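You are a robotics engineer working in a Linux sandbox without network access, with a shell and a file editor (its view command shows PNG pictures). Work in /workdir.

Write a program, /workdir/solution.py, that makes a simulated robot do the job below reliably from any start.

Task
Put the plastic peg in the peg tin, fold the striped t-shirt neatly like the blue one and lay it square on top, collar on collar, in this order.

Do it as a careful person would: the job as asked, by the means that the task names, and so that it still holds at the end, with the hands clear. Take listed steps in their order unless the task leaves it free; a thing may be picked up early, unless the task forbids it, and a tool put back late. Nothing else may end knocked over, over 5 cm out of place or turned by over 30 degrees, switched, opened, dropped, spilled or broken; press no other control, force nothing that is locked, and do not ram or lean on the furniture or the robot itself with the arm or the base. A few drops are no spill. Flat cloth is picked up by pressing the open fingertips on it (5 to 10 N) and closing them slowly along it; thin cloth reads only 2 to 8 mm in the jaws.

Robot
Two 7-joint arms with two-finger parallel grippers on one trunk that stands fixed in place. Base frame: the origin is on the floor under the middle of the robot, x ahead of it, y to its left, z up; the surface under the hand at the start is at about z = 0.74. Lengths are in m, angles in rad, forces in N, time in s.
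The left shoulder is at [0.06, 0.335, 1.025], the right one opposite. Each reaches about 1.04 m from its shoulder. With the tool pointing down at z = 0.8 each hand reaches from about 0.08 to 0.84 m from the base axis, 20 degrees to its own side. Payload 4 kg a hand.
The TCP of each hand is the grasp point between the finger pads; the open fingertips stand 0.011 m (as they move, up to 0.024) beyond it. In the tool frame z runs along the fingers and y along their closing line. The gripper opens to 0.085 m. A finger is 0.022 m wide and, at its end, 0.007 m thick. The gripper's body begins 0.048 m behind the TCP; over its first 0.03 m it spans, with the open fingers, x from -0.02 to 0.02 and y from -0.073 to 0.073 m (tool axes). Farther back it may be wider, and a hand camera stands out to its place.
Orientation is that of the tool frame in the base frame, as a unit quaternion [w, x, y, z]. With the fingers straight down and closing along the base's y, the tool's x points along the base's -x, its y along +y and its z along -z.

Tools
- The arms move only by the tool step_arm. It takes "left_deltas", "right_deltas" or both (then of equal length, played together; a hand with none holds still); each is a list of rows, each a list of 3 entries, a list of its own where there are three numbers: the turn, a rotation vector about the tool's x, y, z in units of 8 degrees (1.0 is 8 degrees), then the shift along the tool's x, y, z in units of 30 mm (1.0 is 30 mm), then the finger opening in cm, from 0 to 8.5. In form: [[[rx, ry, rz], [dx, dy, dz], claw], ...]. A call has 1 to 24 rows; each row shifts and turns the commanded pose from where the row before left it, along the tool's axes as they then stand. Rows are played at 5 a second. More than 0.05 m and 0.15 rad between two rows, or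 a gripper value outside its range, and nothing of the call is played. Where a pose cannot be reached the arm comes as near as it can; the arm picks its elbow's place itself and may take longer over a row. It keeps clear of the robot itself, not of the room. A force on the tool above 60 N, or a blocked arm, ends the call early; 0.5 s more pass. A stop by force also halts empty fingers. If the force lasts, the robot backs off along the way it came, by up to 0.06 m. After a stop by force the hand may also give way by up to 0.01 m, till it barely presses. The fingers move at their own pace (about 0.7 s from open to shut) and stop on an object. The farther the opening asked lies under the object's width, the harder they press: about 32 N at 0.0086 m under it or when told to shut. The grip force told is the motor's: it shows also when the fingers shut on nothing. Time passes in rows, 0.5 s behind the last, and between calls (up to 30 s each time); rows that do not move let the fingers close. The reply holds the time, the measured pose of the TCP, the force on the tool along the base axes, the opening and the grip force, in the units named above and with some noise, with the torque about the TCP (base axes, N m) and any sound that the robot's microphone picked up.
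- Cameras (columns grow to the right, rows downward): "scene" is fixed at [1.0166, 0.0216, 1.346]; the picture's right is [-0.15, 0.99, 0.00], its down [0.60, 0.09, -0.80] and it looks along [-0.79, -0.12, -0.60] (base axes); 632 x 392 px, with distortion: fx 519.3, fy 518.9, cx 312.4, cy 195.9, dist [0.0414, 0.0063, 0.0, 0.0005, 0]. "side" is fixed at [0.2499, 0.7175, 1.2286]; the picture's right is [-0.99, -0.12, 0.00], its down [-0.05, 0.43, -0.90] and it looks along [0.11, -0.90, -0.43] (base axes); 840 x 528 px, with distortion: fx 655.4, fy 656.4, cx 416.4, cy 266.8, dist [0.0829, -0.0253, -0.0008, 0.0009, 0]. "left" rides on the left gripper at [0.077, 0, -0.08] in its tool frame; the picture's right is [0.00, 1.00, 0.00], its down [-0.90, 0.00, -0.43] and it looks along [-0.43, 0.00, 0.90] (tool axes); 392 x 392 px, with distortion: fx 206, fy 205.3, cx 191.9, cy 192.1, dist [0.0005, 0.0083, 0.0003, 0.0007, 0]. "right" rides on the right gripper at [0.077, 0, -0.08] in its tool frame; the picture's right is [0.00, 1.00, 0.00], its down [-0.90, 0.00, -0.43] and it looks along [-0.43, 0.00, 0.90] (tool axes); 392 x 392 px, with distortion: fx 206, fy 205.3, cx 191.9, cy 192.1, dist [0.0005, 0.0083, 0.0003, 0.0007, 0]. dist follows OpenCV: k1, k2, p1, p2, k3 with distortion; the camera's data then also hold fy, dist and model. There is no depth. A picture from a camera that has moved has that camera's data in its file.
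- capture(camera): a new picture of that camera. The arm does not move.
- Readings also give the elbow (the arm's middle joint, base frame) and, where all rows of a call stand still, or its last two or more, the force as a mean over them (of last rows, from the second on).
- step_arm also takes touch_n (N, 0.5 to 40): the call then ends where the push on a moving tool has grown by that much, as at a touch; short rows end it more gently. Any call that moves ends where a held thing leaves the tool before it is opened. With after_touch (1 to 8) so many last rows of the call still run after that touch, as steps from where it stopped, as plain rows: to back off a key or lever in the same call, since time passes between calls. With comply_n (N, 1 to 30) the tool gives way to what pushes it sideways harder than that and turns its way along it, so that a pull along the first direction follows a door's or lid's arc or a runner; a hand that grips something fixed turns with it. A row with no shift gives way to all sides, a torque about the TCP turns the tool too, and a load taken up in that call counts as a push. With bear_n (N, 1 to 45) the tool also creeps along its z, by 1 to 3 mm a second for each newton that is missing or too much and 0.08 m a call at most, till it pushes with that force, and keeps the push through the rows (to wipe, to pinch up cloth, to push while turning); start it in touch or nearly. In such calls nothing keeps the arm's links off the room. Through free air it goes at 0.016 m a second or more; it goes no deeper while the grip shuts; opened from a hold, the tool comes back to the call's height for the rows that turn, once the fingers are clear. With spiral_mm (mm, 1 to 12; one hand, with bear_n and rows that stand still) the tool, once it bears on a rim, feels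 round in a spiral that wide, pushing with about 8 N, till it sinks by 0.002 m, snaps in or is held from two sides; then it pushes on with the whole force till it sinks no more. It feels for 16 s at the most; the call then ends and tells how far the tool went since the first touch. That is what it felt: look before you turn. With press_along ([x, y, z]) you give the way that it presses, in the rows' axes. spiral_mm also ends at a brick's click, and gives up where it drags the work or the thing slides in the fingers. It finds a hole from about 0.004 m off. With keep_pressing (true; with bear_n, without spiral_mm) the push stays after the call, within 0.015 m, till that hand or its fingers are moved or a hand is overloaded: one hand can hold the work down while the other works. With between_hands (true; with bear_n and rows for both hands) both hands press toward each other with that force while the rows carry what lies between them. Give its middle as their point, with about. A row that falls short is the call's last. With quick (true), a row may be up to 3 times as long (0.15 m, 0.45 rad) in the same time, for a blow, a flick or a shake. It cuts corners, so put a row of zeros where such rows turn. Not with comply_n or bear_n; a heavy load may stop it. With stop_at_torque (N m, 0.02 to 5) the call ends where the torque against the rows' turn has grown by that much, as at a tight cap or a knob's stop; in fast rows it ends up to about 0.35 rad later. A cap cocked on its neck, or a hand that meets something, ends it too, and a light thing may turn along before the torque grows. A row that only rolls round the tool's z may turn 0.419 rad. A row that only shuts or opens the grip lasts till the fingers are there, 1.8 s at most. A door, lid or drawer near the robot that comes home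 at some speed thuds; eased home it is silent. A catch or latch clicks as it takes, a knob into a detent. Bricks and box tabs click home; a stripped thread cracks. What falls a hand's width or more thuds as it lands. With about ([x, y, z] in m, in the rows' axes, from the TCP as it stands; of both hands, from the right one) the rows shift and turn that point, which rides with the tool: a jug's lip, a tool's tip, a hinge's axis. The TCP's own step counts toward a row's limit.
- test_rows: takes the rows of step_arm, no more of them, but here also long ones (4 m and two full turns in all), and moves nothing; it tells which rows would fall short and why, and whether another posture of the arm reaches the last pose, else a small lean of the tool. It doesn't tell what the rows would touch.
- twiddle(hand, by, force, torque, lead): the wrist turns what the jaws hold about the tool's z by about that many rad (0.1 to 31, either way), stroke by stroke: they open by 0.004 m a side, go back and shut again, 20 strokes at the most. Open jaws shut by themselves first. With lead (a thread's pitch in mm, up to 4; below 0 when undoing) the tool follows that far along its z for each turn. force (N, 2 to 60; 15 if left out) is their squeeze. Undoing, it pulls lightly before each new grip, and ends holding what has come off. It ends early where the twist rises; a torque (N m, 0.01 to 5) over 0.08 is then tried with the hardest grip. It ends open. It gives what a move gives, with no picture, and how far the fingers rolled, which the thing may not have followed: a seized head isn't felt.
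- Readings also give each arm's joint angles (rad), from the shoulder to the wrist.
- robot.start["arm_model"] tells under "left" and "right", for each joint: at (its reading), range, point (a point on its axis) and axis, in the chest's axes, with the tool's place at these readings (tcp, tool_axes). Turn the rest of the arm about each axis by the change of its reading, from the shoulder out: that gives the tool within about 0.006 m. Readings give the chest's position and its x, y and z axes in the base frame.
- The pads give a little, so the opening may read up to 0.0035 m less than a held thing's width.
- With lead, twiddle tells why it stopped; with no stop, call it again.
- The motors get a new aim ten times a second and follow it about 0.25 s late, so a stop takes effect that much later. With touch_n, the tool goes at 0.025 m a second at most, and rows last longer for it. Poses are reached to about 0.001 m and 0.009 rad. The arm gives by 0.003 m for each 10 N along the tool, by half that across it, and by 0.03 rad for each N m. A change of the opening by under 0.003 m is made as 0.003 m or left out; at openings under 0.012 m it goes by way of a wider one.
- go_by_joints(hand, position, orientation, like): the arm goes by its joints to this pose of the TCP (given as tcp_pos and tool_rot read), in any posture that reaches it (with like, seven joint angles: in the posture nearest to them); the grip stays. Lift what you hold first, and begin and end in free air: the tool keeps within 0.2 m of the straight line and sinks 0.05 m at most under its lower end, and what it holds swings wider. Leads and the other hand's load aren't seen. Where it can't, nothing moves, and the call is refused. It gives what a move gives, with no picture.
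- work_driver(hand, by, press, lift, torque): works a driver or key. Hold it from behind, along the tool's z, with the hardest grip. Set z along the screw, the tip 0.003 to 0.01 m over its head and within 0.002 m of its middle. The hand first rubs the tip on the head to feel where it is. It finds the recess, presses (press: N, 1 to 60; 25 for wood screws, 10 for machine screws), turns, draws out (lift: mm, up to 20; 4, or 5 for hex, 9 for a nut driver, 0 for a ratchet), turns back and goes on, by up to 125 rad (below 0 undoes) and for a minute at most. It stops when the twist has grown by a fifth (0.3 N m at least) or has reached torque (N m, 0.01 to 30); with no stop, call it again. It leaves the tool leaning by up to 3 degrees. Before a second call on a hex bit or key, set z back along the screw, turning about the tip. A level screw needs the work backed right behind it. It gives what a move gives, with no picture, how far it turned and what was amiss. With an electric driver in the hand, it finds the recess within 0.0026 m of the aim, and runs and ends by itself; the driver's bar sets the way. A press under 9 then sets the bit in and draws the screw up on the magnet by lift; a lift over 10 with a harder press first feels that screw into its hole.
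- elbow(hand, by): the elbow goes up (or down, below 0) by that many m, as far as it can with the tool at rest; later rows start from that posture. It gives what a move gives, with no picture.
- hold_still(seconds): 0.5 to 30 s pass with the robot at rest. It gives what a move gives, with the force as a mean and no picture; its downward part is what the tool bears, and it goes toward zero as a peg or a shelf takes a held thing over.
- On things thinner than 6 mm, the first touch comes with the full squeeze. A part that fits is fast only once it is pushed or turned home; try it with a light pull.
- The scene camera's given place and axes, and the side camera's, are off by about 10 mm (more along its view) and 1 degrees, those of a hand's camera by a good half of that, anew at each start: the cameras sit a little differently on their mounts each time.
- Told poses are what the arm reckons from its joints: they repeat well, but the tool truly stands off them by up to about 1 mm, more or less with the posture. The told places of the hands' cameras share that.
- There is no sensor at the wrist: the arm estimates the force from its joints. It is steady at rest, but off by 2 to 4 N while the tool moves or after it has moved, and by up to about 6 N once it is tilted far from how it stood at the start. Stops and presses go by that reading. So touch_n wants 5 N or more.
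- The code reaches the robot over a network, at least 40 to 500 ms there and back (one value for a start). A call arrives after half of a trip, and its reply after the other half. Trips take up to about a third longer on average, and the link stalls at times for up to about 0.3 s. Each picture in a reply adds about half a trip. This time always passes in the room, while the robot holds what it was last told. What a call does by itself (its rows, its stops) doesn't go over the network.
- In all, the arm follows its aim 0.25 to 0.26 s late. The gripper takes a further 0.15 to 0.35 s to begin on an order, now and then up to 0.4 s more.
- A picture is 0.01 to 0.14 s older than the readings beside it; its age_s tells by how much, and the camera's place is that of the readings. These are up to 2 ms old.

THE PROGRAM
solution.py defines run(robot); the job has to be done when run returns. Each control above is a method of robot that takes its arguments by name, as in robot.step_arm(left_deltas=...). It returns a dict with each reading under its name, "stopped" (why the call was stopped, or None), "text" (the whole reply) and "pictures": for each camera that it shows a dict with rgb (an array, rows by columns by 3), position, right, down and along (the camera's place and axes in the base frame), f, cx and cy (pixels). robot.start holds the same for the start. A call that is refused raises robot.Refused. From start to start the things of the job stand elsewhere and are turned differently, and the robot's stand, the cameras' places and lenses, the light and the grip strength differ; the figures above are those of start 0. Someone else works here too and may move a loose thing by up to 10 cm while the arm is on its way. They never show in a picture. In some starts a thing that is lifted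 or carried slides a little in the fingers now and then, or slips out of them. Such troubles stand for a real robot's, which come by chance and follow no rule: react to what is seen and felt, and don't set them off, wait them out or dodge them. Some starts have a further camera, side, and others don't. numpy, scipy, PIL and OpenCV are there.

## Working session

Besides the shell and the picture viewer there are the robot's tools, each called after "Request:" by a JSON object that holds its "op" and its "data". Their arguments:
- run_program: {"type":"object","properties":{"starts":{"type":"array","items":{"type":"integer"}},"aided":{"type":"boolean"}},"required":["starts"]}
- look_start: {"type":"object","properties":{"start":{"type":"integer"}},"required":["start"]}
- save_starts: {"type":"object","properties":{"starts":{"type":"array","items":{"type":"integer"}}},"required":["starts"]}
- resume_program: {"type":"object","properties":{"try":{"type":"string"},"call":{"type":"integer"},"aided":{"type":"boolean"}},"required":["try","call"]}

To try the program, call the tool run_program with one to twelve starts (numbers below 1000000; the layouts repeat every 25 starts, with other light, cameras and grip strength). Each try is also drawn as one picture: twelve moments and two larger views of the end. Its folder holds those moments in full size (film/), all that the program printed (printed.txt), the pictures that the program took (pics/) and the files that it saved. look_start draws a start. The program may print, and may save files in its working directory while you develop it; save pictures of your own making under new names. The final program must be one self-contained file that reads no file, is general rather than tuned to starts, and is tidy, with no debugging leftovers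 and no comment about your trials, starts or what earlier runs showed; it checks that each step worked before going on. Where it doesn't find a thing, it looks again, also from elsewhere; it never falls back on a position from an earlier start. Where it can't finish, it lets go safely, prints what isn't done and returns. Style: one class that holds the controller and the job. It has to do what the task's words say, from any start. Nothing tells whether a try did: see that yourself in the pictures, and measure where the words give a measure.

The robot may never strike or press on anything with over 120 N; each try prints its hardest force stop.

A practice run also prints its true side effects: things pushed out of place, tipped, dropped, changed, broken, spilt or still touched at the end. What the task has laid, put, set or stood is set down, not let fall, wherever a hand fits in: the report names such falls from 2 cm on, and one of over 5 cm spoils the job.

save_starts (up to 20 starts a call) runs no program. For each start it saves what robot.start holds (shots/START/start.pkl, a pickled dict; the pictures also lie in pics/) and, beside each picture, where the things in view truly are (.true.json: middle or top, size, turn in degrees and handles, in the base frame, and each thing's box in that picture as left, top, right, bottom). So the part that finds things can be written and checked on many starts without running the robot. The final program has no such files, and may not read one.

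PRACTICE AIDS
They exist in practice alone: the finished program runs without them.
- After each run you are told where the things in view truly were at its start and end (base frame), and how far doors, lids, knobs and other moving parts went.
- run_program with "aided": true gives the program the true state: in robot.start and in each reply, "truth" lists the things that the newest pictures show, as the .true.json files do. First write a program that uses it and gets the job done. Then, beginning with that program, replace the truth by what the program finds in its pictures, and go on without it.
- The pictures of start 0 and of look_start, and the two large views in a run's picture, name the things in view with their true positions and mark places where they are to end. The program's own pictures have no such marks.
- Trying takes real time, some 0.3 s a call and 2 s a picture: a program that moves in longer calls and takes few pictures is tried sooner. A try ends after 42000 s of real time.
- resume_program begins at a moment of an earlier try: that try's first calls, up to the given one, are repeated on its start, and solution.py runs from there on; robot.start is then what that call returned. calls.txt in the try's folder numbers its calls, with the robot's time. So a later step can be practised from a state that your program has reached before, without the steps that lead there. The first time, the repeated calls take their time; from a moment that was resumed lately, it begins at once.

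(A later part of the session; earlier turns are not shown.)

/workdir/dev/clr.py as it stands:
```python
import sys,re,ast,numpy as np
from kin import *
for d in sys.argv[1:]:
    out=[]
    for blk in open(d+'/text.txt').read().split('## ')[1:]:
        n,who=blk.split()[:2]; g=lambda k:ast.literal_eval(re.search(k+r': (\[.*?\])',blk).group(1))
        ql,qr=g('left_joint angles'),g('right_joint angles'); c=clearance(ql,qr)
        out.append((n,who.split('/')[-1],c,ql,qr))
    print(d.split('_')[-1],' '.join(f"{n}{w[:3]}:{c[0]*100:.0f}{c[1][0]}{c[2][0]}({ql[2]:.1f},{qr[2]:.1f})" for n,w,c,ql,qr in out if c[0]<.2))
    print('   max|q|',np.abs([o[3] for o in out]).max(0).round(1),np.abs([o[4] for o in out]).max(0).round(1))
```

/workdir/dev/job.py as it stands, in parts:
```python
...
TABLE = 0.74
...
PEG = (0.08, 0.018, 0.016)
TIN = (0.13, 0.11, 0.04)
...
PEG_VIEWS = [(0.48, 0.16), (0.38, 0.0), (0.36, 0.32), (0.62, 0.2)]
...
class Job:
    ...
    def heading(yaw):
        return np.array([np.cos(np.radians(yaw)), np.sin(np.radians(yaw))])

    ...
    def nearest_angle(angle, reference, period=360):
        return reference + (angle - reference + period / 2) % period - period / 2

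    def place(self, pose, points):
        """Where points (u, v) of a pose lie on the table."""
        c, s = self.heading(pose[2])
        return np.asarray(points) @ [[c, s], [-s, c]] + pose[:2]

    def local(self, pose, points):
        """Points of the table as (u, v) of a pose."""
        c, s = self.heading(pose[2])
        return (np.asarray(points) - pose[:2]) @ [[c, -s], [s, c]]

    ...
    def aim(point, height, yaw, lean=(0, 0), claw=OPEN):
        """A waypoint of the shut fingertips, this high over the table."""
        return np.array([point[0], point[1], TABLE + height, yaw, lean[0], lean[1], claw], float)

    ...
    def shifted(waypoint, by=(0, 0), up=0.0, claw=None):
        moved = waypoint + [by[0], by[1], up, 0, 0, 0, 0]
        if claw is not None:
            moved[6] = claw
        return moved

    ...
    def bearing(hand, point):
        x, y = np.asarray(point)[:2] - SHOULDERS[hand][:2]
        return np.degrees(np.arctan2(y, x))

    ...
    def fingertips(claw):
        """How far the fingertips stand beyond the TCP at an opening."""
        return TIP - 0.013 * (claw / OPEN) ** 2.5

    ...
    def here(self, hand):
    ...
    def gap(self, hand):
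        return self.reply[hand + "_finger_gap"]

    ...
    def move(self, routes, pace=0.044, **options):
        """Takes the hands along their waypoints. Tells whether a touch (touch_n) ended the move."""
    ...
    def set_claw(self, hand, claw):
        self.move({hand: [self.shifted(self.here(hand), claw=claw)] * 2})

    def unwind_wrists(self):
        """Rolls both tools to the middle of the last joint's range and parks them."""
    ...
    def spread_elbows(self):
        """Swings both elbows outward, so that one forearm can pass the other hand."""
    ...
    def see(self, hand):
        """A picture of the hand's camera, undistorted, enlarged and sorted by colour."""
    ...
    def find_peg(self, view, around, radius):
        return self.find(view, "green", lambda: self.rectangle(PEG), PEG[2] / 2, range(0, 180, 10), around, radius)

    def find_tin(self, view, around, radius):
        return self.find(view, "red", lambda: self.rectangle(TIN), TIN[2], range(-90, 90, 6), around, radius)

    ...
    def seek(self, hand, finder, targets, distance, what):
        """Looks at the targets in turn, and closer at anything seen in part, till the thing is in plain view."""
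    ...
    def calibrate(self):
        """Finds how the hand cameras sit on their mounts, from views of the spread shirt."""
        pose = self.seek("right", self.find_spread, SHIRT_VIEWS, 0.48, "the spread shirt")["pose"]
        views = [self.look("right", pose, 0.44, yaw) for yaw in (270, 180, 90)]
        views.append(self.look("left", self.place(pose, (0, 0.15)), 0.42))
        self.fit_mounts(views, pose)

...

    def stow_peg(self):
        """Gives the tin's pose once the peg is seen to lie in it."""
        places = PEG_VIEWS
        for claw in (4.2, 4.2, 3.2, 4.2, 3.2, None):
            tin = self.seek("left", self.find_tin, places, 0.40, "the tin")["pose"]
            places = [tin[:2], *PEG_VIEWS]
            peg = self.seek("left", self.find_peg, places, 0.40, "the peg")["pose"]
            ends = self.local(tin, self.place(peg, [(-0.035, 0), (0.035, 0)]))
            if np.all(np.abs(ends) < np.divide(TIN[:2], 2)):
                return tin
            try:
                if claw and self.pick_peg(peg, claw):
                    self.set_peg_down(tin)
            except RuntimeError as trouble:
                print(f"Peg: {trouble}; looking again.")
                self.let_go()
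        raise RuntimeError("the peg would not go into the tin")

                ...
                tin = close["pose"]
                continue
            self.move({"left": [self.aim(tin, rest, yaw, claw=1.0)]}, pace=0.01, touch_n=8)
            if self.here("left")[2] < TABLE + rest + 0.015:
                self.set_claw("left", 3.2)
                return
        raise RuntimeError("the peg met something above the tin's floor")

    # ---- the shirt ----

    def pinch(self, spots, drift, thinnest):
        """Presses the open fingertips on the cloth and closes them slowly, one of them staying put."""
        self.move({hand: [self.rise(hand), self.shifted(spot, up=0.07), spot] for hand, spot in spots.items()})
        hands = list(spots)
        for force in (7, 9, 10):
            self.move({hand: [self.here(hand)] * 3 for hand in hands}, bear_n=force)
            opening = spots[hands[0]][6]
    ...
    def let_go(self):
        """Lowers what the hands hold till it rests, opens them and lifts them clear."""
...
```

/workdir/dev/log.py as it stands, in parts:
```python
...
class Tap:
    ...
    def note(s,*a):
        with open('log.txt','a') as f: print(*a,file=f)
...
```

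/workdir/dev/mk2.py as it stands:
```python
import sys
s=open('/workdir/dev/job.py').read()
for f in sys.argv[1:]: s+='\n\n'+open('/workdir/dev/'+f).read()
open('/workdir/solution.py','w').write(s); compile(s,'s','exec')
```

```bash
cd /workdir/dev; python3 clr.py ../runs/016_start106 ../runs/016_start116 ../runs/016_start113; grep -E 'go_by|elbow' ../runs/016_*/log.txt | cut -c1-200; sed -n '12,200p' ../runs/016_start103/log.txt | cut -c1-200 | sed 's/ r:\[.*//'
```

```text
start106 39pin:20fh(-0.5,-0.6) 40pin:20fh(-0.5,-0.6) 41pin:19fh(-0.5,-0.6) 42tuc:17fh(-0.5,-1.2) 44rel:20fh(-0.5,-0.8) 59pin:14ff(-0.2,-0.4) 60pin:14ff(-0.2,-0.4) 61pin:14ff(-0.2,-0.4) 62fol:16hf(0.0,-0.4) 64fol:13ff(0.1,-0.7) 65rel:13ff(0.1,-1.2)
   max|q| [1.3 1.3 1.9 2.  1.1 1.6 3. ] [1.6 1.3 1.4 2.3 1.1 1.8 2.5]
start116 46pin:19fh(-0.5,-0.7) 47pin:19fh(-0.5,-0.6) 48pin:19fh(-0.5,-0.7) 49tuc:17fh(-0.6,-0.8) 50tuc:19fh(-0.5,-0.7) 51rel:18fh(-0.5,-0.8) 59pin:14ff(-0.2,-0.5) 60pin:14ff(-0.2,-0.5) 61pin:14fh(-0.2,-0.5) 62fol:15hf(-0.0,-0.4) 63fol:18hf(0.0,-0.6) 64fol:14ff(0.2,-0.4) 65rel:14ff(0.4,-0.7)
   max|q| [1.5 1.3 1.4 2.  1.1 1.6 2.9] [1.4 1.3 1.3 2.4 1.1 1.8 2.5]
start113 40tuc:20fh(-0.5,-1.2) 44pin:19fh(-0.5,-0.7) 45pin:19fh(-0.5,-0.7) 46pin:20fh(-0.5,-0.7) 47tuc:18fh(-0.6,-0.9) 48tuc:19fh(-0.4,-0.7) 49rel:18fh(-0.4,-0.9) 57pin:14ff(-0.2,-0.6) 58pin:14ff(-0.2,-0.6) 59pin:14ff(-0.1,-0.6) 60fol:15ff(-0.1,-0.5) 61fol:18hf(0.1,-0.6) 62fol:14ff(0.2,-0.3) 63rel:14ff(0.4,-0.7)
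   max|q| [1.5 1.3 1.1 2.  1.  1.4 2.9] [1.4 1.2 1.5 2.4 1.1 1.8 2.5]
../runs/016_start103/log.txt:3 [6.9] go_by_joints left [-0.808, 0.239, -1.0, 1.922, 0.358, 0.773, -0.367] 
../runs/016_start103/log.txt:4 [14.4] go_by_joints right [-1.086, 0.279, -1.007, 1.888, 0.271, 0.768, -0.023] 
../runs/016_start106/log.txt:3 [12.7] go_by_joints left [-0.787, 0.23, -0.96, 1.918, 0.326, 0.771, -0.326] 
../runs/016_start106/log.txt:4 [17.4] go_by_joints right [-1.117, 0.291, -1.052, 1.89, 0.304, 0.768, -0.049] 
../runs/016_start113/log.txt:3 [11.1] go_by_joints left [-0.801, 0.222, -0.977, 1.934, 0.344, 0.75, -0.34] 
../runs/016_start113/log.txt:4 [18.6] go_by_joints right [-1.077, 0.279, -0.993, 1.885, 0.267, 0.775, -0.021] 
../runs/016_start116/log.txt:3 [12.0] go_by_joints left [-0.791, 0.227, -0.969, 1.925, 0.339, 0.761, -0.342] 
../runs/016_start116/log.txt:4 [16.0] go_by_joints right [-1.094, 0.278, -1.014, 1.894, 0.276, 0.763, -0.026] 
    16 red {'pose': [0.521, 0.297, 5.42], 'sizes': [], 'seen': 1.0, 'ragged': 0.003}
17 [36.2] seek/seek/look l:[0.472, 0.297, 1.02] [180, 14, 0] F[0.6, 0.1, -1.2] gap85.3 g0.0
    18 green {'pose': [0.359, 0.327, 23.886], 'sizes': [], 'seen': 0.803, 'ragged': 0.0}
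19 [38.4] stow_peg/pick_peg l:[0.357, 0.327, 0.83] [204, 0, 0] F[1.5, 0.0, -0.9] gap85.3 g0.0 
    20 green {'pose': [0.36, 0.325, 23.885], 'sizes': [], 'seen': 0.879, 'ragged': 0.0}
21 [40.2] stow_peg/pick_peg l:[0.361, 0.325, 0.79] [204, 0, 0] F[1.9, 0.9, -1.5] gap42.0 g0.1 
22 [42.8] stow_peg/pick_peg l:[0.36, 0.324, 0.744] [204, 0, 0] F[0.2, -0.3, -0.8] gap42.0 g0.1 
23 [44.9] stow_peg/pick_peg/set_claw l:[0.36, 0.325, 0.744] [204, 0, 0] F[-0.4, -1.1, -0.9] gap14.7 g21.5 
24 [46.9] stow_peg/set_peg_down l:[0.521, 0.296, 0.795] [185, 0, 0] F[0.0, 0.8, -1.9] gap15.1 g19.2 
    25 red {'pose': [0.62, 0.274, -2.293], 'sizes': [], 'seen': 0.617, 'ragged': 0.001}
26 [48.6] stow_peg/set_peg_down l:[0.62, 0.275, 0.795] [178, 0, 0] F[0.8, 0.1, -1.6] gap9.2 g0.0 stopped in row 4 (left hand): the held thing left the tool; the commanded pose is now the measured one
    27 red {'pose': [0.653, 0.263, -0.508], 'sizes': [], 'seen': 0.605, 'ragged': 0.001}
28 [50.1] stow_peg/set_peg_down l:[0.653, 0.263, 0.795] [180, 0, 0] F[0.0, 0.3, -1.1] gap8.8 g0.0 
    29 red None
30 [52.4] stow_peg/let_go l:[0.653, 0.263, 0.861] [180, 0, 0] F[1.6, -0.6, -2.2] gap31.9 g0.1
31 [54.6] seek/seek/look l:[0.471, 0.296, 1.019] [180, 14, 0] F[1.1, -0.1, -1.1] gap84.8 g0.0
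    32 red {'pose': [0.648, 0.263, -0.698], 'sizes': [], 'seen': 0.833, 'ragged': 0.007}
33 [56.4] seek/seek/look l:[0.598, 0.264, 1.021] [180, 14, 0] F[-1.0, 0.5, -1.6] gap84.8 g0.0
    34 green {'pose': [0.57, 0.235, 85.748], 'sizes': [], 'seen': 1.0, 'ragged': 0.001}
35 [59.7] stow_peg/pick_peg l:[0.571, 0.235, 0.83] [85, 0, 0] F[0.3, -0.1, -1.1] gap84.8 g0.0 
    36 green {'pose': [0.569, 0.235, 84.367], 'sizes': [], 'seen': 0.97, 'ragged': 0.002}
37 [61.4] stow_peg/pick_peg l:[0.57, 0.235, 0.79] [85, 0, 0] F[0.5, 0.5, -2.0] gap42.0 g0.0 
38 [63.2] stow_peg/pick_peg l:[0.573, 0.235, 0.776] [85, 1, 0] F[1.1, -0.7, -1.8] gap42.0 g0.2 stopped in row 3 (left hand): the force on the tool changed by as much as was asked; the commanded pose n
39 [66.6] seek/seek/look l:[0.599, 0.263, 1.021] [180, 14, 0] F[0.7, 0.3, -2.9] gap85.3 g0.0
    40 red {'pose': [0.655, 0.263, -0.379], 'sizes': [], 'seen': 1.0, 'ragged': 0.001}
41 [68.1] seek/seek/look l:[0.605, 0.263, 1.02] [180, 14, 0] F[0.6, -1.2, -1.7] gap85.3 g0.0
    42 green {'pose': [0.569, 0.235, 85.715], 'sizes': [], 'seen': 1.0, 'ragged': 0.0}
43 [71.4] stow_peg/pick_peg l:[0.569, 0.235, 0.83] [85, 0, 0] F[1.9, -0.1, -1.0] gap85.3 g0.1 
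    44 green {'pose': [0.569, 0.235, 84.425], 'sizes': [], 'seen': 0.97, 'ragged': 0.002}
45 [73.2] stow_peg/pick_peg l:[0.569, 0.234, 0.79] [84, 0, 0] F[0.3, 0.2, -0.7] gap31.9 g0.1 
46 [74.9] stow_peg/pick_peg l:[0.571, 0.235, 0.779] [84, 0, 0] F[0.1, 0.0, 1.4] gap31.5 g0.0 stopped in row 3 (left hand): the force on the tool changed by as much as was asked; the commanded pose now
47 [78.3] seek/seek/look l:[0.604, 0.263, 1.02] [180, 14, 0] F[0.6, -1.6, -1.8] gap84.8 g0.2
    48 red {'pose': [0.655, 0.264, -0.058], 'sizes': [], 'seen': 1.0, 'ragged': 0.001}
49 [79.6] seek/seek/look l:[0.606, 0.264, 1.02] [180, 14, 0] F[0.3, -0.4, -2.3] gap84.8 g0.0
    50 green {'pose': [0.569, 0.235, 85.89], 'sizes': [], 'seen': 1.0, 'ragged': 0.0}
51 [83.0] stow_peg/pick_peg l:[0.57, 0.236, 0.83] [86, 0, 0] F[1.7, -0.1, -0.5] gap84.8 g0.0 
    52 green {'pose': [0.569, 0.236, 84.252], 'sizes': [], 'seen': 0.97, 'ragged': 0.002}
53 [84.8] stow_peg/pick_peg l:[0.569, 0.236, 0.79] [84, 0, 0] F[0.6, -0.2, -0.8] gap42.4 g0.1 
54 [87.2] stow_peg/pick_peg l:[0.57, 0.235, 0.745] [84, 0, 0] F[0.9, 1.1, -1.1] gap42.4 g0.0 
55 [93.0] stow_peg/pick_peg/set_claw l:[0.57, 0.235, 0.745] [84, 0, 0] F[-0.2, 1.0, -0.7] gap18.9 g29.8 
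56 [96.4] stow_peg/set_peg_down l:[0.654, 0.264, 0.794] [180, 0, 0] F[0.4, 0.2, -2.3] gap18.9 g29.4 
    57 red None
58 [98.9] stow_peg/let_go l:[0.657, 0.263, 0.772] [180, 1, 0] F[1.8, 0.2, -0.7] gap18.9 g29.7 stopped in row 5 (left hand): the force on the tool changed by as much as was asked; the commanded pose no
59 [101.1] stow_peg/let_go l:[0.657, 0.263, 0.86] [180, 0, 0] F[0.8, 0.2, -0.5] gap32.3 g0.0
60 [102.7] seek/seek/look l:[0.604, 0.264, 1.02] [180, 14, 0] F[0.9, 0.1, -2.0] gap85.3 g0.1
    61 red {'pose': [0.627, 0.334, -89.679], 'sizes': [], 'seen': 0.895, 'ragged': 0.104}
62 [105.1] seek/seek/look l:[0.579, 0.332, 1.02] [180, 14, 0] F[1.5, -0.2, -1.7] gap85.3 g0.1
    63 green {'pose': [0.655, 0.255, 8.476], 'sizes': [], 'seen': 1.0, 'ragged': 0.0}
64 [107.0] stow_peg/pick_peg l:[0.656, 0.254, 0.83] [188, 0, 0] F[0.6, 0.1, -0.5] gap85.3 g0.2 
    65 green {'pose': [0.653, 0.256, 8.511], 'sizes': [], 'seen': 0.939, 'ragged': 0.001}
66 [109.6] stow_peg/pick_peg l:[0.652, 0.256, 0.791] [188, 0, -1] F[0.6, 0.1, 0.1] gap31.9 g0.1 
67 [111.2] stow_peg/pick_peg l:[0.652, 0.256, 0.779] [188, 0, 0] F[-0.3, 0.7, 1.4] gap31.9 g0.3 stopped in row 3 (left hand): the force on the tool changed by as much as was asked; the commanded pose 
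68 [113.4] seek/seek/look l:[0.576, 0.334, 1.02] [180, 14, 0] F[1.2, -0.8, -2.4] gap85.3 g0.0
    69 red {'pose': [0.627, 0.334, -89.732], 'sizes': [], 'seen': 0.895, 'ragged': 0.111}
70 [115.5] seek/seek/look l:[0.578, 0.333, 1.02] [180, 14, 0] F[0.4, 0.7, -1.9] gap85.3 g0.0
    71 green {'pose': [0.655, 0.255, 8.327], 'sizes': [], 'seen': 1.0, 'ragged': 0.0}
```

View /workdir/runs/016_start103/film.png

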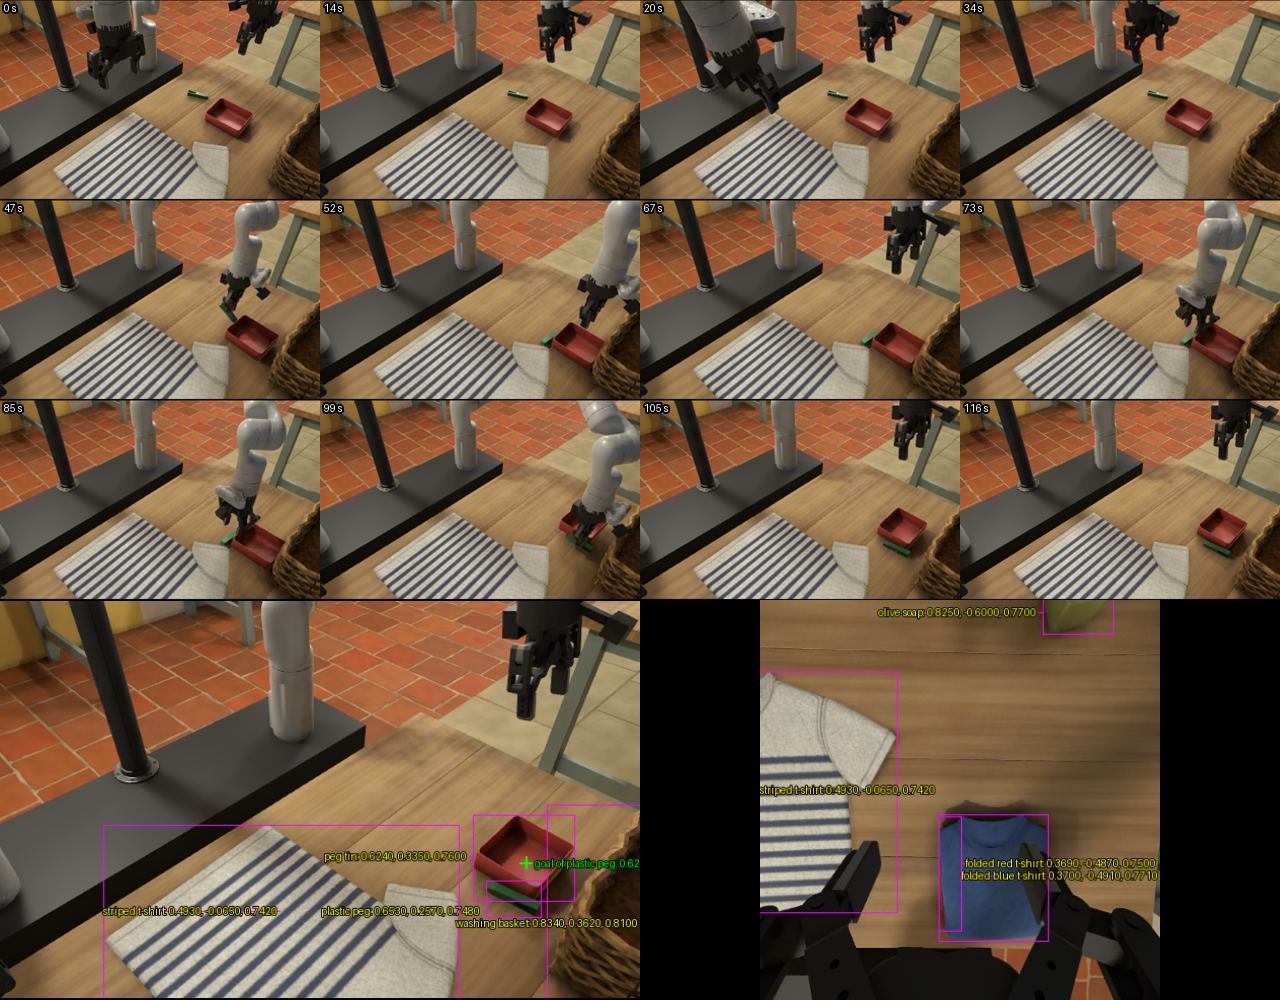

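```bash
cd /workdir/dev; python3 - <<'E'
s=open('job.py').read()
a=s.index('    def stow_peg(self):'); b=s.index('    # ---- the shirt ----')
s=s[:a]+'''    def in_tin(self, tin, points):
        return np.all(np.abs(self.local(tin, points)) < np.divide(TIN[:2], 2))

    def stow_peg(self):
        """Gives the tin's pose once the peg has been set down in it and is seen to lie there."""
        places, set_down = PEG_VIEWS, False
        for attempts_left in range(7, -1, -1):
            tin = self.seek("left", self.find_tin, places, 0.40, "the tin")["pose"]
            places = [tin[:2], *PEG_VIEWS]
            peg = self.seek("left", self.find_peg, places, 0.40, "the peg")["pose"]
            if self.in_tin(tin, self.place(peg, [(-0.035, 0), (0.035, 0)])) and (set_down or attempts_left < 4):
                return tin
            try:
                set_down = attempts_left > 0 and self.pick_peg(peg, tin) and self.set_peg_down(tin)
            except RuntimeError as trouble:
                print(f"Peg: {trouble}; looking again.")
                set_down = False
                self.let_go()
        raise RuntimeError("the peg would not go into the tin")

    def pick_peg(self, peg, tin):
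        for _ in range(3):
            yaw = self.nearest_angle(peg[2], 180 + self.bearing("left", peg), 180)
            self.move({"left": [self.aim(peg, 0.09, yaw)]})
            close = self.find_peg(self.see("left"), peg, 0.12)
            if close is None:
                return False
            peg, before = close["pose"], peg
            if np.linalg.norm(peg[:2] - before[:2]) < 0.02:
                break
        grasp = self.aim(peg, 0.004, self.nearest_angle(peg[2], yaw, 180), claw=4.2)
        self.move({"left": [self.shifted(grasp, up=0.046)] * 2})
        if self.move({"left": [grasp]}, pace=0.01, touch_n=12):
            self.draw_peg_clear(grasp, tin)
            return False
        self.set_claw("left", 1.0)
        if 0.0115 < self.gap("left") < 0.024:
            return True
        self.set_claw("left", grasp[6])
        return False

    def draw_peg_clear(self, grasp, tin):
        """Draws the peg away from the tin's wall under the shut fingertips."""
        away = self.heading(grasp[3] + 90)
        away *= np.sign(np.dot(away, grasp[:2] - tin[:2])) * (-1 if self.in_tin(tin, grasp[:2]) else 1)
        top = self.shifted(grasp, 0.003 * away, up=PEG[2], claw=0)
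        self.move({"left": [self.shifted(grasp, up=0.06)] + [self.shifted(top, up=0.04)] * 4})
        self.move({"left": [top]}, pace=0.01, touch_n=8)
        now = self.here("left")
        self.move({"left": [now] * 4 + [self.shifted(now, 0.03 * away)]}, pace=0.008, bear_n=7)

    def set_peg_down(self, tin):
        """Carries the peg high enough to clear the rim even if it tilts, and sets it on the tin's floor."""
        carry, rest = TIN[2] + 0.05, 0.0095
        for _ in range(3):
            now, ahead = self.here("left"), self.bearing("left", tin)
            yaw = self.nearest_angle(tin[2], ahead + np.clip(now[3] - ahead, 135, 225), 180)
            self.move({"left": [self.aim(now, carry, now[3], claw=1.0), self.aim(tin, carry, yaw, claw=1.0)]},
                      pace=0.035)
            close = self.find_tin(self.see("left"), tin, 0.12)
            if close is None:
                raise RuntimeError("the tin is not to be seen under the hand")
            if np.linalg.norm(close["pose"][:2] - tin[:2]) > 0.012:
                tin = close["pose"]
                continue
            self.move({"left": [self.aim(tin, rest, yaw, claw=1.0)]}, pace=0.01, touch_n=8)
            if self.here("left")[2] < TABLE + rest + 0.015:
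                held = self.gap("left") > 0.0115
                self.set_claw("left", 3.2)
                return held
        raise RuntimeError("the peg met something above the tin's floor")

'''+s[b:]
open('job.py','w').write(s)
E
cat > stage_peg.py <<'E'
# stages the peg against the tin's wall (outside on even, inside on odd first joint sign), then runs the peg step
_Job2=Job
class Job(_Job2):
    def work(s):
        s.unwind_wrists(); s.spread_elbows(); s.calibrate()
        tin=s.seek("left", s.find_tin, PEG_VIEWS, 0.40, "the tin")["pose"]; peg=s.seek("left", s.find_peg, [tin[:2],*PEG_VIEWS], 0.40, "the peg")["pose"]
        assert s.pick_peg(peg,tin); now=s.here('left'); yaw=s.nearest_angle(tin[2],180,180)
        inside=tin[1]>0.25
        a,b=((0,0),(0,-0.036)) if inside else ((0,0.11),(0,0.068))
        s.move({'left':[s.aim(now,.09,now[3],claw=1),s.aim(s.place(tin,a),.09,yaw,claw=1),s.aim(s.place(tin,a),.012,yaw,claw=1)]},pace=.02)
        s.set_claw('left',2.6)
        side=np.sign(b[1]-a[1]); c=(0,a[1]-side*.03)
        s.move({'left':[s.aim(s.place(tin,a),.06,yaw,claw=2.6)]+[s.aim(s.place(tin,c),.06,yaw,claw=0)]*4+[s.aim(s.place(tin,c),.009,yaw,claw=0),s.aim(s.place(tin,(0,b[1]-side*.013)),.009,yaw,claw=0),s.aim(s.place(tin,c),.009,yaw,claw=0)]},pace=.015)
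        s.robot.note('staged',inside); s.stow_peg(); print('done',s.reply['clock'])
E
python3 mk2.py stage_peg.py log.py
```

```text
(no output)
```

Request:
{"op": "run_program", "data": {"starts": [103,100]}}

```text
start 103: the program ran to its end; ended at 155 s after 87 calls; force stops 0; side effects: none; picture: runs/017_start103/film.png
truly, at the start (base frame, m): plastic peg middle [0.36, 0.327, 0.748], turned -156.0 degrees; peg tin top [0.517, 0.3, 0.744], turned -85.0 degrees; striped t-shirt middle [0.493, -0.065, 0.742], its own corners (two of the hem, then the upper outer ends) [[0.253, 0.089, 0.742], [0.27, -0.243, 0.742], [0.621, -0.311, 0.743], [0.595, 0.193, 0.743]], the middle of its top edge [0.696, -0.054, 0.742], 100% lying open; peg tin middle [0.517, 0.3, 0.76], turned -85.0 degrees; washing basket middle [0.82, 0.36, 0.81], turned -90.0 degrees
truly, at the end (base frame, m): plastic peg middle [0.637, 0.46, 0.752], turned 94.0 degrees; peg tin top [0.68, 0.454, 0.744], turned -177.0 degrees; striped t-shirt middle [0.493, -0.065, 0.742], its own corners (two of the hem, then the upper outer ends) [[0.253, 0.089, 0.742], [0.27, -0.243, 0.742], [0.621, -0.311, 0.743], [0.595, 0.193, 0.743]], the middle of its top edge [0.696, -0.054, 0.742], 100% lying open; folded blue t-shirt middle [0.37, -0.491, 0.771], turned -88.0 degrees; folded red t-shirt middle [0.369, -0.487, 0.75], turned -91.0 degrees; peg tin middle [0.68, 0.454, 0.76], turned -177.0 degrees; washing basket middle [0.845, 0.351, 0.81], turned -90.0 degrees; olive soap middle [0.825, -0.6, 0.77], turned -75.0 degrees
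Peg: a move was stopped: stopped in row 3 (left hand): the held thing left the tool; the commanded pose is now the measured one; looking again.
Peg: the peg met something above the tin's floor; looking again.
Peg: a move was stopped: stopped in row 3 (left hand): the arm was blocked; the commanded pose is now the measured one; looking again.
FAILED RuntimeError('the peg is not to be seen') ['run:772', 'work:735', 'stow_peg:471', 'seek:435']

start 100: the program ran to its end; ended at 134 s after 73 calls; force stops 0; side effects: none; picture: runs/017_start100/film.png
truly, at the start (base frame, m): plastic peg middle [0.339, -0.018, 0.748], turned 144.0 degrees; peg tin top [0.466, 0.167, 0.744], turned -101.0 degrees; striped t-shirt middle [0.493, -0.215, 0.742], its own corners (two of the hem, then the upper outer ends) [[0.253, -0.061, 0.742], [0.27, -0.393, 0.742], [0.621, -0.461, 0.743], [0.595, 0.043, 0.743]], the middle of its top edge [0.696, -0.204, 0.742], 100% lying open; peg tin middle [0.466, 0.167, 0.76], turned -101.0 degrees; washing basket middle [0.82, 0.21, 0.81], turned -90.0 degrees
truly, at the end (base frame, m): plastic peg middle [0.463, 0.169, 0.752], turned 169.0 degrees; peg tin top [0.466, 0.167, 0.744], turned -101.0 degrees; striped t-shirt middle [0.493, -0.215, 0.742], its own corners (two of the hem, then the upper outer ends) [[0.253, -0.061, 0.742], [0.27, -0.393, 0.742], [0.621, -0.461, 0.743], [0.595, 0.043, 0.743]], the middle of its top edge [0.696, -0.204, 0.742], 100% lying open; peg tin middle [0.466, 0.167, 0.76], turned -101.0 degrees; folded blue t-shirt middle [0.443, -0.603, 0.771], turned -91.0 degrees; folded red t-shirt middle [0.442, -0.602, 0.75], turned -94.0 degrees
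done 133.9
```

```bash
cd /workdir/dev; sed -n '18,200p' ../runs/017_start103/log.txt | cut -c1-190 | sed 's/ r:\[.*//; s/stow_peg\///; s/sizes.: \[\], //' | grep -v seek/look; echo; sed -n '/staged/,200p' ../runs/017_start100/log.txt | cut -c1-170 | sed 's/ r:\[.*//; s/stow_peg\///; s/sizes.: \[\], //' | grep -v seek/look
```

```text
22 [41.6] pick_peg l:[0.37, 0.329, 0.744] [202, 0, 0] F[0.0, 0.3, -0.6] gap42.0 g0.1 
23 [43.8] pick_peg/set_claw l:[0.37, 0.328, 0.744] [202, 0, 0] F[0.2, 0.5, -0.5] gap14.1 g18.5 
24 [47.6] _run_code l:[0.521, 0.297, 0.753] [186, 0, 0] F[0.9, 0.1, -0.7] gap14.1 g18.8 
25 [48.8] set_claw l:[0.521, 0.297, 0.753] [186, 0, 0] F[0.8, 0.0, -0.7] gap26.0 g0.0 
26 [53.4] _run_code l:[0.519, 0.327, 0.748] [185, 0, 0] F[1.6, -1.2, -1.7] gap0.0 g29.0 
staged True
    30 red {'pose': [0.521, 0.296, 5.228], ''seen': 1.0, 'ragged': 0.003}
    32 green {'pose': [0.513, 0.257, 3.292], ''seen': 0.985, 'ragged': 0.0}
33 [60.1] pick_peg l:[0.514, 0.257, 0.83] [183, 0, 0] F[0.3, -0.1, -1.5] gap85.3 g0.0 
    34 green {'pose': [0.509, 0.257, 3.421], ''seen': 0.879, 'ragged': 0.001}
35 [62.0] pick_peg l:[0.508, 0.257, 0.791] [183, 0, 0] F[0.5, 0.0, -1.4] gap42.0 g0.1 
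36 [64.4] pick_peg l:[0.509, 0.256, 0.744] [183, 0, 0] F[-0.5, 0.1, 0.2] gap42.0 g0.1 
37 [66.4] pick_peg/set_claw l:[0.509, 0.257, 0.744] [183, 0, 0] F[-0.1, 0.0, 0.1] gap18.9 g28.7 
38 [67.4] set_peg_down l:[0.51, 0.257, 0.807] [183, 0, 0] F[0.4, 0.9, -3.2] gap18.9 g28.2 stopped in row 3 (left hand): the held thing left the tool; the commanded pose is now the m
39 [70.5] let_go l:[0.509, 0.257, 0.749] [183, 0, 0] F[0.8, -0.1, -0.9] gap18.9 g28.2 
40 [72.8] let_go l:[0.509, 0.257, 0.861] [183, 0, 0] F[0.3, -0.1, -1.6] gap31.5 g0.1
    42 red {'pose': [0.519, 0.303, 5.09], ''seen': 0.975, 'ragged': 0.001}
    44 green {'pose': [0.509, 0.258, 0.924], ''seen': 0.682, 'ragged': 0.0}
45 [77.7] pick_peg l:[0.509, 0.258, 0.83] [181, 0, 0] F[1.9, -0.4, -1.0] gap84.8 g0.1 
    46 green {'pose': [0.506, 0.258, -0.366], ''seen': 0.985, 'ragged': 0.001}
47 [79.5] pick_peg l:[0.506, 0.258, 0.79] [180, 0, 0] F[1.0, -0.5, -0.1] gap42.4 g0.2 
48 [81.9] pick_peg l:[0.506, 0.258, 0.743] [180, 0, 0] F[0.7, -0.1, -0.8] gap42.4 g0.0 
49 [87.7] pick_peg/set_claw l:[0.506, 0.258, 0.744] [180, 0, 0] F[0.6, -0.3, 1.5] gap18.9 g27.8 
50 [89.1] set_peg_down l:[0.52, 0.302, 0.829] [185, 0, 0] F[2.1, 0.1, -2.3] gap18.9 g27.7 
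    51 red {'pose': [0.536, 0.362, -83.482], ''seen': 0.37, 'ragged': 0.016}
52 [92.6] set_peg_down l:[0.536, 0.363, 0.83] [96, 0, 0] F[0.0, -1.1, -2.9] gap18.9 g27.3 
    53 red {'pose': [0.605, 0.349, 7.501], ''seen': 0.352, 'ragged': 0.0}
54 [96.1] set_peg_down l:[0.605, 0.349, 0.831] [187, 0, 0] F[0.0, -0.1, -2.1] gap18.9 g26.9 
    55 red {'pose': [0.618, 0.412, -81.729], ''seen': 0.34, 'ragged': 0.02}
56 [100.2] let_go l:[0.605, 0.348, 0.749] [187, 0, 0] F[0.7, 0.0, -1.0] gap18.9 g27.6 
57 [103.3] let_go l:[0.605, 0.348, 0.86] [187, 0, 0] F[0.5, 0.5, -2.4] gap31.5 g0.1
    59 red {'pose': [0.614, 0.394, 8.248], ''seen': 0.895, 'ragged': 0.003}
    61 green {'pose': [0.607, 0.35, 2.254], ''seen': 0.879, 'ragged': 0.0}
62 [111.0] pick_peg l:[0.607, 0.351, 0.83] [182, 0, 0] F[0.1, -0.4, -0.7] gap85.3 g0.0 
    63 green {'pose': [0.604, 0.349, 3.196], ''seen': 1.0, 'ragged': 0.001}
64 [113.0] pick_peg l:[0.604, 0.349, 0.789] [183, 0, 0] F[1.2, -0.2, -0.5] gap42.4 g0.0 
65 [115.5] pick_peg l:[0.603, 0.349, 0.744] [183, 0, 0] F[1.1, 0.0, -0.6] gap42.4 g0.1 
66 [121.2] pick_peg/set_claw l:[0.604, 0.349, 0.745] [184, 0, 0] F[1.8, -0.1, -0.5] gap18.9 g28.0 
67 [122.7] set_peg_down l:[0.615, 0.394, 0.83] [188, 0, 0] F[-0.2, -0.4, -3.3] gap18.9 g27.7 
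    68 red {'pose': [0.632, 0.441, -80.071], ''seen': 0.463, 'ragged': 0.002}
69 [126.2] set_peg_down l:[0.628, 0.443, 0.829] [99, -1, 0] F[-8.1, 2.8, -2.6] gap18.9 g27.1 
    70 red {'pose': [0.689, 0.452, -80.848], ''seen': 0.309, 'ragged': 0.034}
71 [128.1] set_peg_down l:[0.634, 0.458, 0.835] [96, -7, 1] F[-9.3, -0.3, 0.4] gap20.4 g32.5 stopped in row 3 (left hand): the arm was blocked; the commanded pose is now the measure
72 [132.3] let_go l:[0.632, 0.458, 0.756] [95, -6, 1] F[-5.6, -0.9, 0.7] gap18.9 g27.8 stopped in row 9 (left hand): the force on the tool changed by as much as was asked; the comma
73 [135.3] let_go l:[0.634, 0.459, 0.861] [96, -6, 1] F[0.4, -0.3, -1.5] gap32.3 g0.0
    75 red {'pose': [0.683, 0.452, -86.79], ''seen': 0.963, 'ragged': 0.002}
    77 green None
    79 green None
    81 green None
    83 green None
    85 green {'pose': [0.632, 0.471, 116.531], ''seen': 0.348, 'ragged': 0.0}
    87 green None

staged False
    33 red {'pose': [0.468, 0.168, -11.285], ''seen': 0.988, 'ragged': 0.001}
    35 green {'pose': [0.467, 0.24, 140.895], ''seen': 0.727, 'ragged': 0.0}
36 [76.8] pick_peg l:[0.466, 0.239, 0.83] [141, 0, 0] F[-1.0, 0.6, 0.0] gap85.2 g0.2 
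    37 green {'pose': [0.463, 0.24, 140.513], ''seen': 0.788, 'ragged': 0.001}
38 [79.9] pick_peg l:[0.463, 0.24, 0.789] [140, 0, 0] F[-0.4, 0.9, -0.5] gap42.0 g0.0 
39 [81.8] pick_peg l:[0.464, 0.239, 0.778] [141, 0, 0] F[-1.1, 0.6, 3.4] gap42.4 g0.2 stopped in row 3 (left hand): the force on the tool changed by as much as w
40 [84.1] pick_peg/draw_peg_clear l:[0.465, 0.243, 0.8] [140, 0, 0] F[-0.9, -1.1, -0.8] gap0.0 g35.7 
43 [87.3] pick_peg/draw_peg_clear l:[0.465, 0.243, 0.76] [140, 0, 0] F[-1.1, 0.3, 0.1] gap0.0 g35.4 
46 [90.6] pick_peg/draw_peg_clear l:[0.484, 0.264, 0.756] [140, 0, 0] F[-2.1, -3.2, 6.0] gap0.0 g34.8 
    48 red {'pose': [0.468, 0.168, -10.792], ''seen': 0.981, 'ragged': 0.0}
    50 green {'pose': [0.474, 0.265, 142.023], ''seen': 0.894, 'ragged': 0.0}
51 [97.5] pick_peg l:[0.475, 0.264, 0.829] [142, 0, 0] F[-0.4, 1.1, 0.1] gap85.2 g0.1 
    52 green {'pose': [0.48, 0.259, 141.514], ''seen': 0.848, 'ragged': 0.001}
53 [99.7] pick_peg l:[0.48, 0.259, 0.791] [142, 0, 0] F[-0.7, 0.9, 0.6] gap42.4 g0.1 
54 [102.4] pick_peg l:[0.48, 0.259, 0.744] [142, 0, 0] F[0.2, -0.7, 0.1] gap42.4 g0.0 
55 [104.2] pick_peg/set_claw l:[0.48, 0.259, 0.744] [141, 0, 0] F[-0.3, -0.8, 0.3] gap10.4 g0.1 
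56 [105.9] pick_peg/set_claw l:[0.48, 0.259, 0.744] [141, 0, 0] F[-0.1, -0.9, 0.5] gap42.4 g0.1 
    58 red {'pose': [0.468, 0.167, -10.782], ''seen': 0.988, 'ragged': 0.0}
    60 green {'pose': [0.462, 0.314, 142.46], ''seen': 0.97, 'ragged': 0.001}
61 [113.6] pick_peg l:[0.462, 0.312, 0.831] [142, 0, 0] F[-0.6, 0.5, 1.0] gap85.2 g0.1 
    62 green {'pose': [0.463, 0.312, 142.664], ''seen': 0.939, 'ragged': 0.0}
63 [116.6] pick_peg l:[0.463, 0.313, 0.79] [143, 0, 0] F[1.4, -0.2, 0.9] gap42.0 g0.1 
64 [119.1] pick_peg l:[0.462, 0.312, 0.744] [143, 0, 0] F[0.3, -0.9, 0.7] gap42.0 g0.1 
65 [121.3] pick_peg/set_claw l:[0.462, 0.312, 0.744] [143, 0, 0] F[0.8, -0.7, 0.8] gap14.4 g18.8 
66 [123.5] set_peg_down l:[0.468, 0.167, 0.83] [169, 0, 0] F[0.2, 0.2, -0.1] gap14.4 g18.5 
    67 red {'pose': [0.468, 0.168, -11.441], ''seen': 0.642, 'ragged': 0.0}
68 [128.2] set_peg_down l:[0.468, 0.168, 0.749] [169, 0, 0] F[1.1, -0.6, 0.5] gap14.4 g18.8 
69 [129.7] set_peg_down/set_claw l:[0.468, 0.168, 0.75] [169, 0, 0] F[1.1, -0.3, 0.7] gap32.4 g0.1 
    71 red {'pose': [0.468, 0.167, -10.851], ''seen': 0.988, 'ragged': 0.0}
    73 green {'pose': [0.462, 0.17, 171.191], ''seen': 0.773, 'ragged': 0.0}
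```

View /workdir/runs/017_start103/film.png

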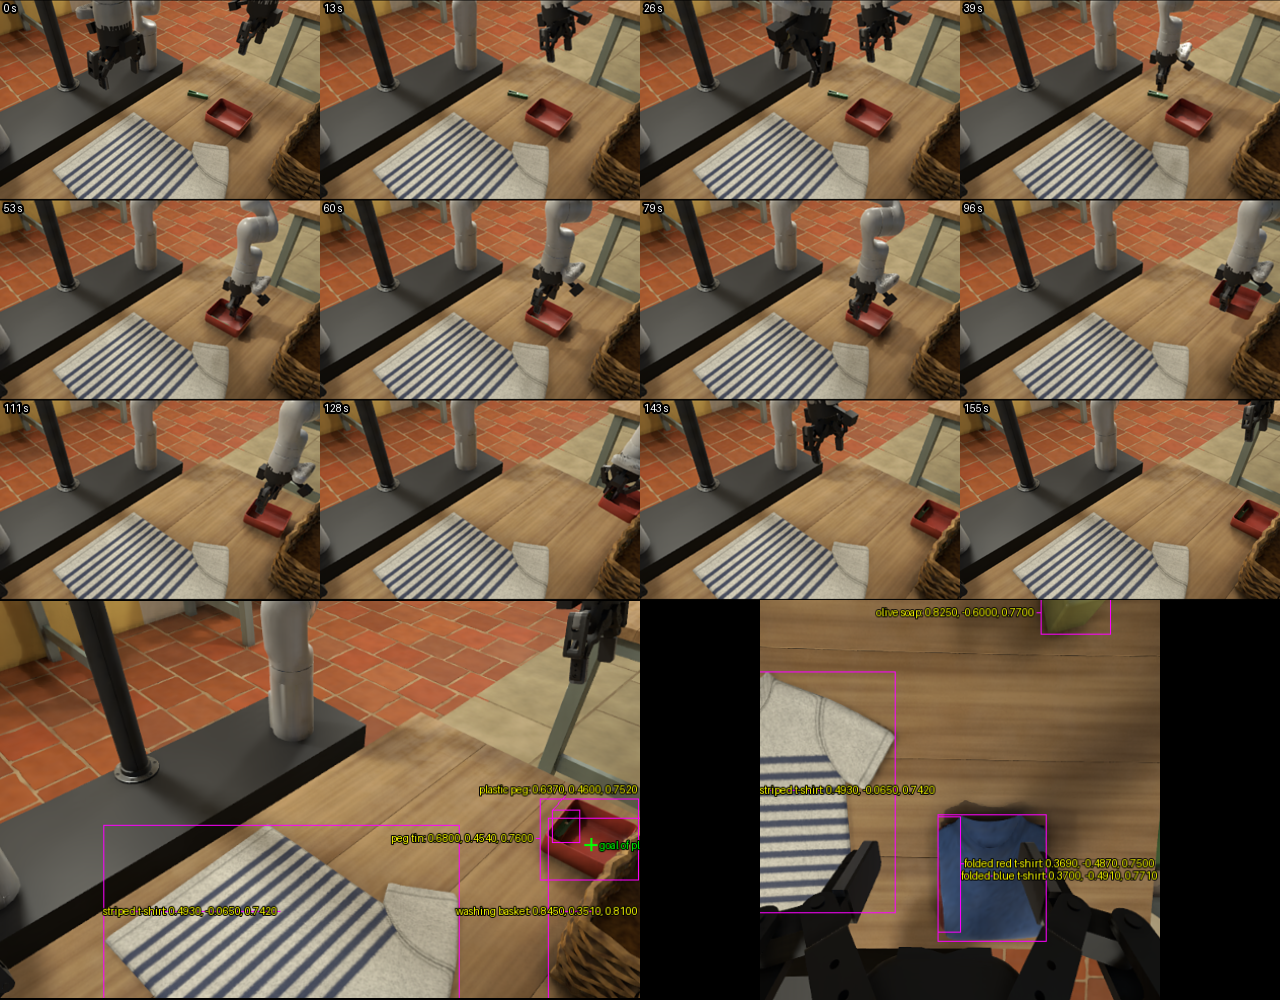

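```bash
cd /workdir/dev; python3 - <<'E'
s=open('job.py').read()
a=s.index('    def in_tin(self'); b=s.index('    def pick_peg(')
s=s[:a]+'''    def stow_peg(self):
        """Gives the tin's pose once the peg is seen to lie in it."""
        places = PEG_VIEWS
        for attempts_left in range(7, -1, -1):
            tin = self.seek("left", self.find_tin, places, 0.40, "the tin")["pose"]
            places = [tin[:2], *PEG_VIEWS]
            peg = self.seek("left", self.find_peg, places, 0.40, "the peg")["pose"]
            ends = self.local(tin, self.place(peg, [(-0.035, 0), (0.035, 0)]))
            if np.all(np.abs(ends) < np.divide(TIN[:2], 2)):
                return tin
            try:
                if attempts_left and self.pick_peg(peg, tin):
                    self.set_peg_down(tin)
            except RuntimeError as trouble:
                print(f"Peg: {trouble}; looking again.")
                self.let_go()
        raise RuntimeError("the peg would not go into the tin")

'''+s[b:]
s=s.replace('''        if self.move({"left": [grasp]}, pace=0.01, touch_n=12):
            self.draw_peg_clear(grasp, tin)
            return False
        self.set_claw("left", 1.0)
        if 0.0115 < self.gap("left") < 0.024:
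            return True
        self.set_claw("left", grasp[6])
        return False
''','''        hindered = self.move({"left": [grasp]}, pace=0.01, touch_n=12)
        if not hindered:
            self.set_claw("left", 1.0)
            if 0.0115 < self.gap("left") < 0.017:
                return True
            hindered = self.gap("left") >= 0.017  # the tin's wall is in the grip too
            self.set_claw("left", grasp[6])
        if hindered:
            self.draw_peg_clear(grasp, tin)
        return False
''')
s=s.replace('''        away *= np.sign(np.dot(away, grasp[:2] - tin[:2])) * (-1 if self.in_tin(tin, grasp[:2]) else 1)
''','''        away *= np.sign(np.dot(away, grasp[:2] - tin[:2]))
''')
s=s.replace('''            if close is None:
                raise RuntimeError("the tin is not''','''            if close is None or close["seen"] < 0.45:
                raise RuntimeError("the tin is not''')
s=s.replace('''                held = self.gap("left") > 0.0115
                self.set_claw("left", 3.2)
                return held
''','''                self.set_claw("left", 3.2)
                return
''')
open('job.py','w').write(s)
E
grep -h -o 'gap1[0-9.]* g[12][0-9.]*' ../runs/01[1-3]*/printed.txt ../runs/01[1-3]*/log.txt 2>/dev/null | sort | uniq -c | head -30; python3 mk2.py dry.py log.py
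```

```text
      1 gap14.4 g21.0
      1 gap14.4 g21.1
      1 gap14.7 g15.9
      1 gap14.7 g16.2
      1 gap14.7 g16.3
      1 gap14.7 g16.4
      1 gap14.7 g16.5
      1 gap14.7 g16.6
      1 gap14.7 g17.7
      3 gap14.7 g18.0
      1 gap14.7 g18.3
      1 gap14.7 g18.4
      1 gap14.7 g18.7
      1 gap14.7 g19.1
      1 gap14.7 g19.2
      1 gap14.7 g25.0
      1 gap14.7 g25.1
      1 gap14.7 g25.6
      1 gap14.8 g17.1
      2 gap14.8 g17.9
      2 gap14.8 g18.0
      2 gap14.8 g18.1
      2 gap14.8 g18.2
      1 gap14.8 g18.3
      1 gap14.8 g18.5
      1 gap14.8 g18.7
      2 gap14.8 g18.8
      1 gap14.8 g18.9
      1 gap14.8 g19.5
      2 gap14.8 g19.7
```

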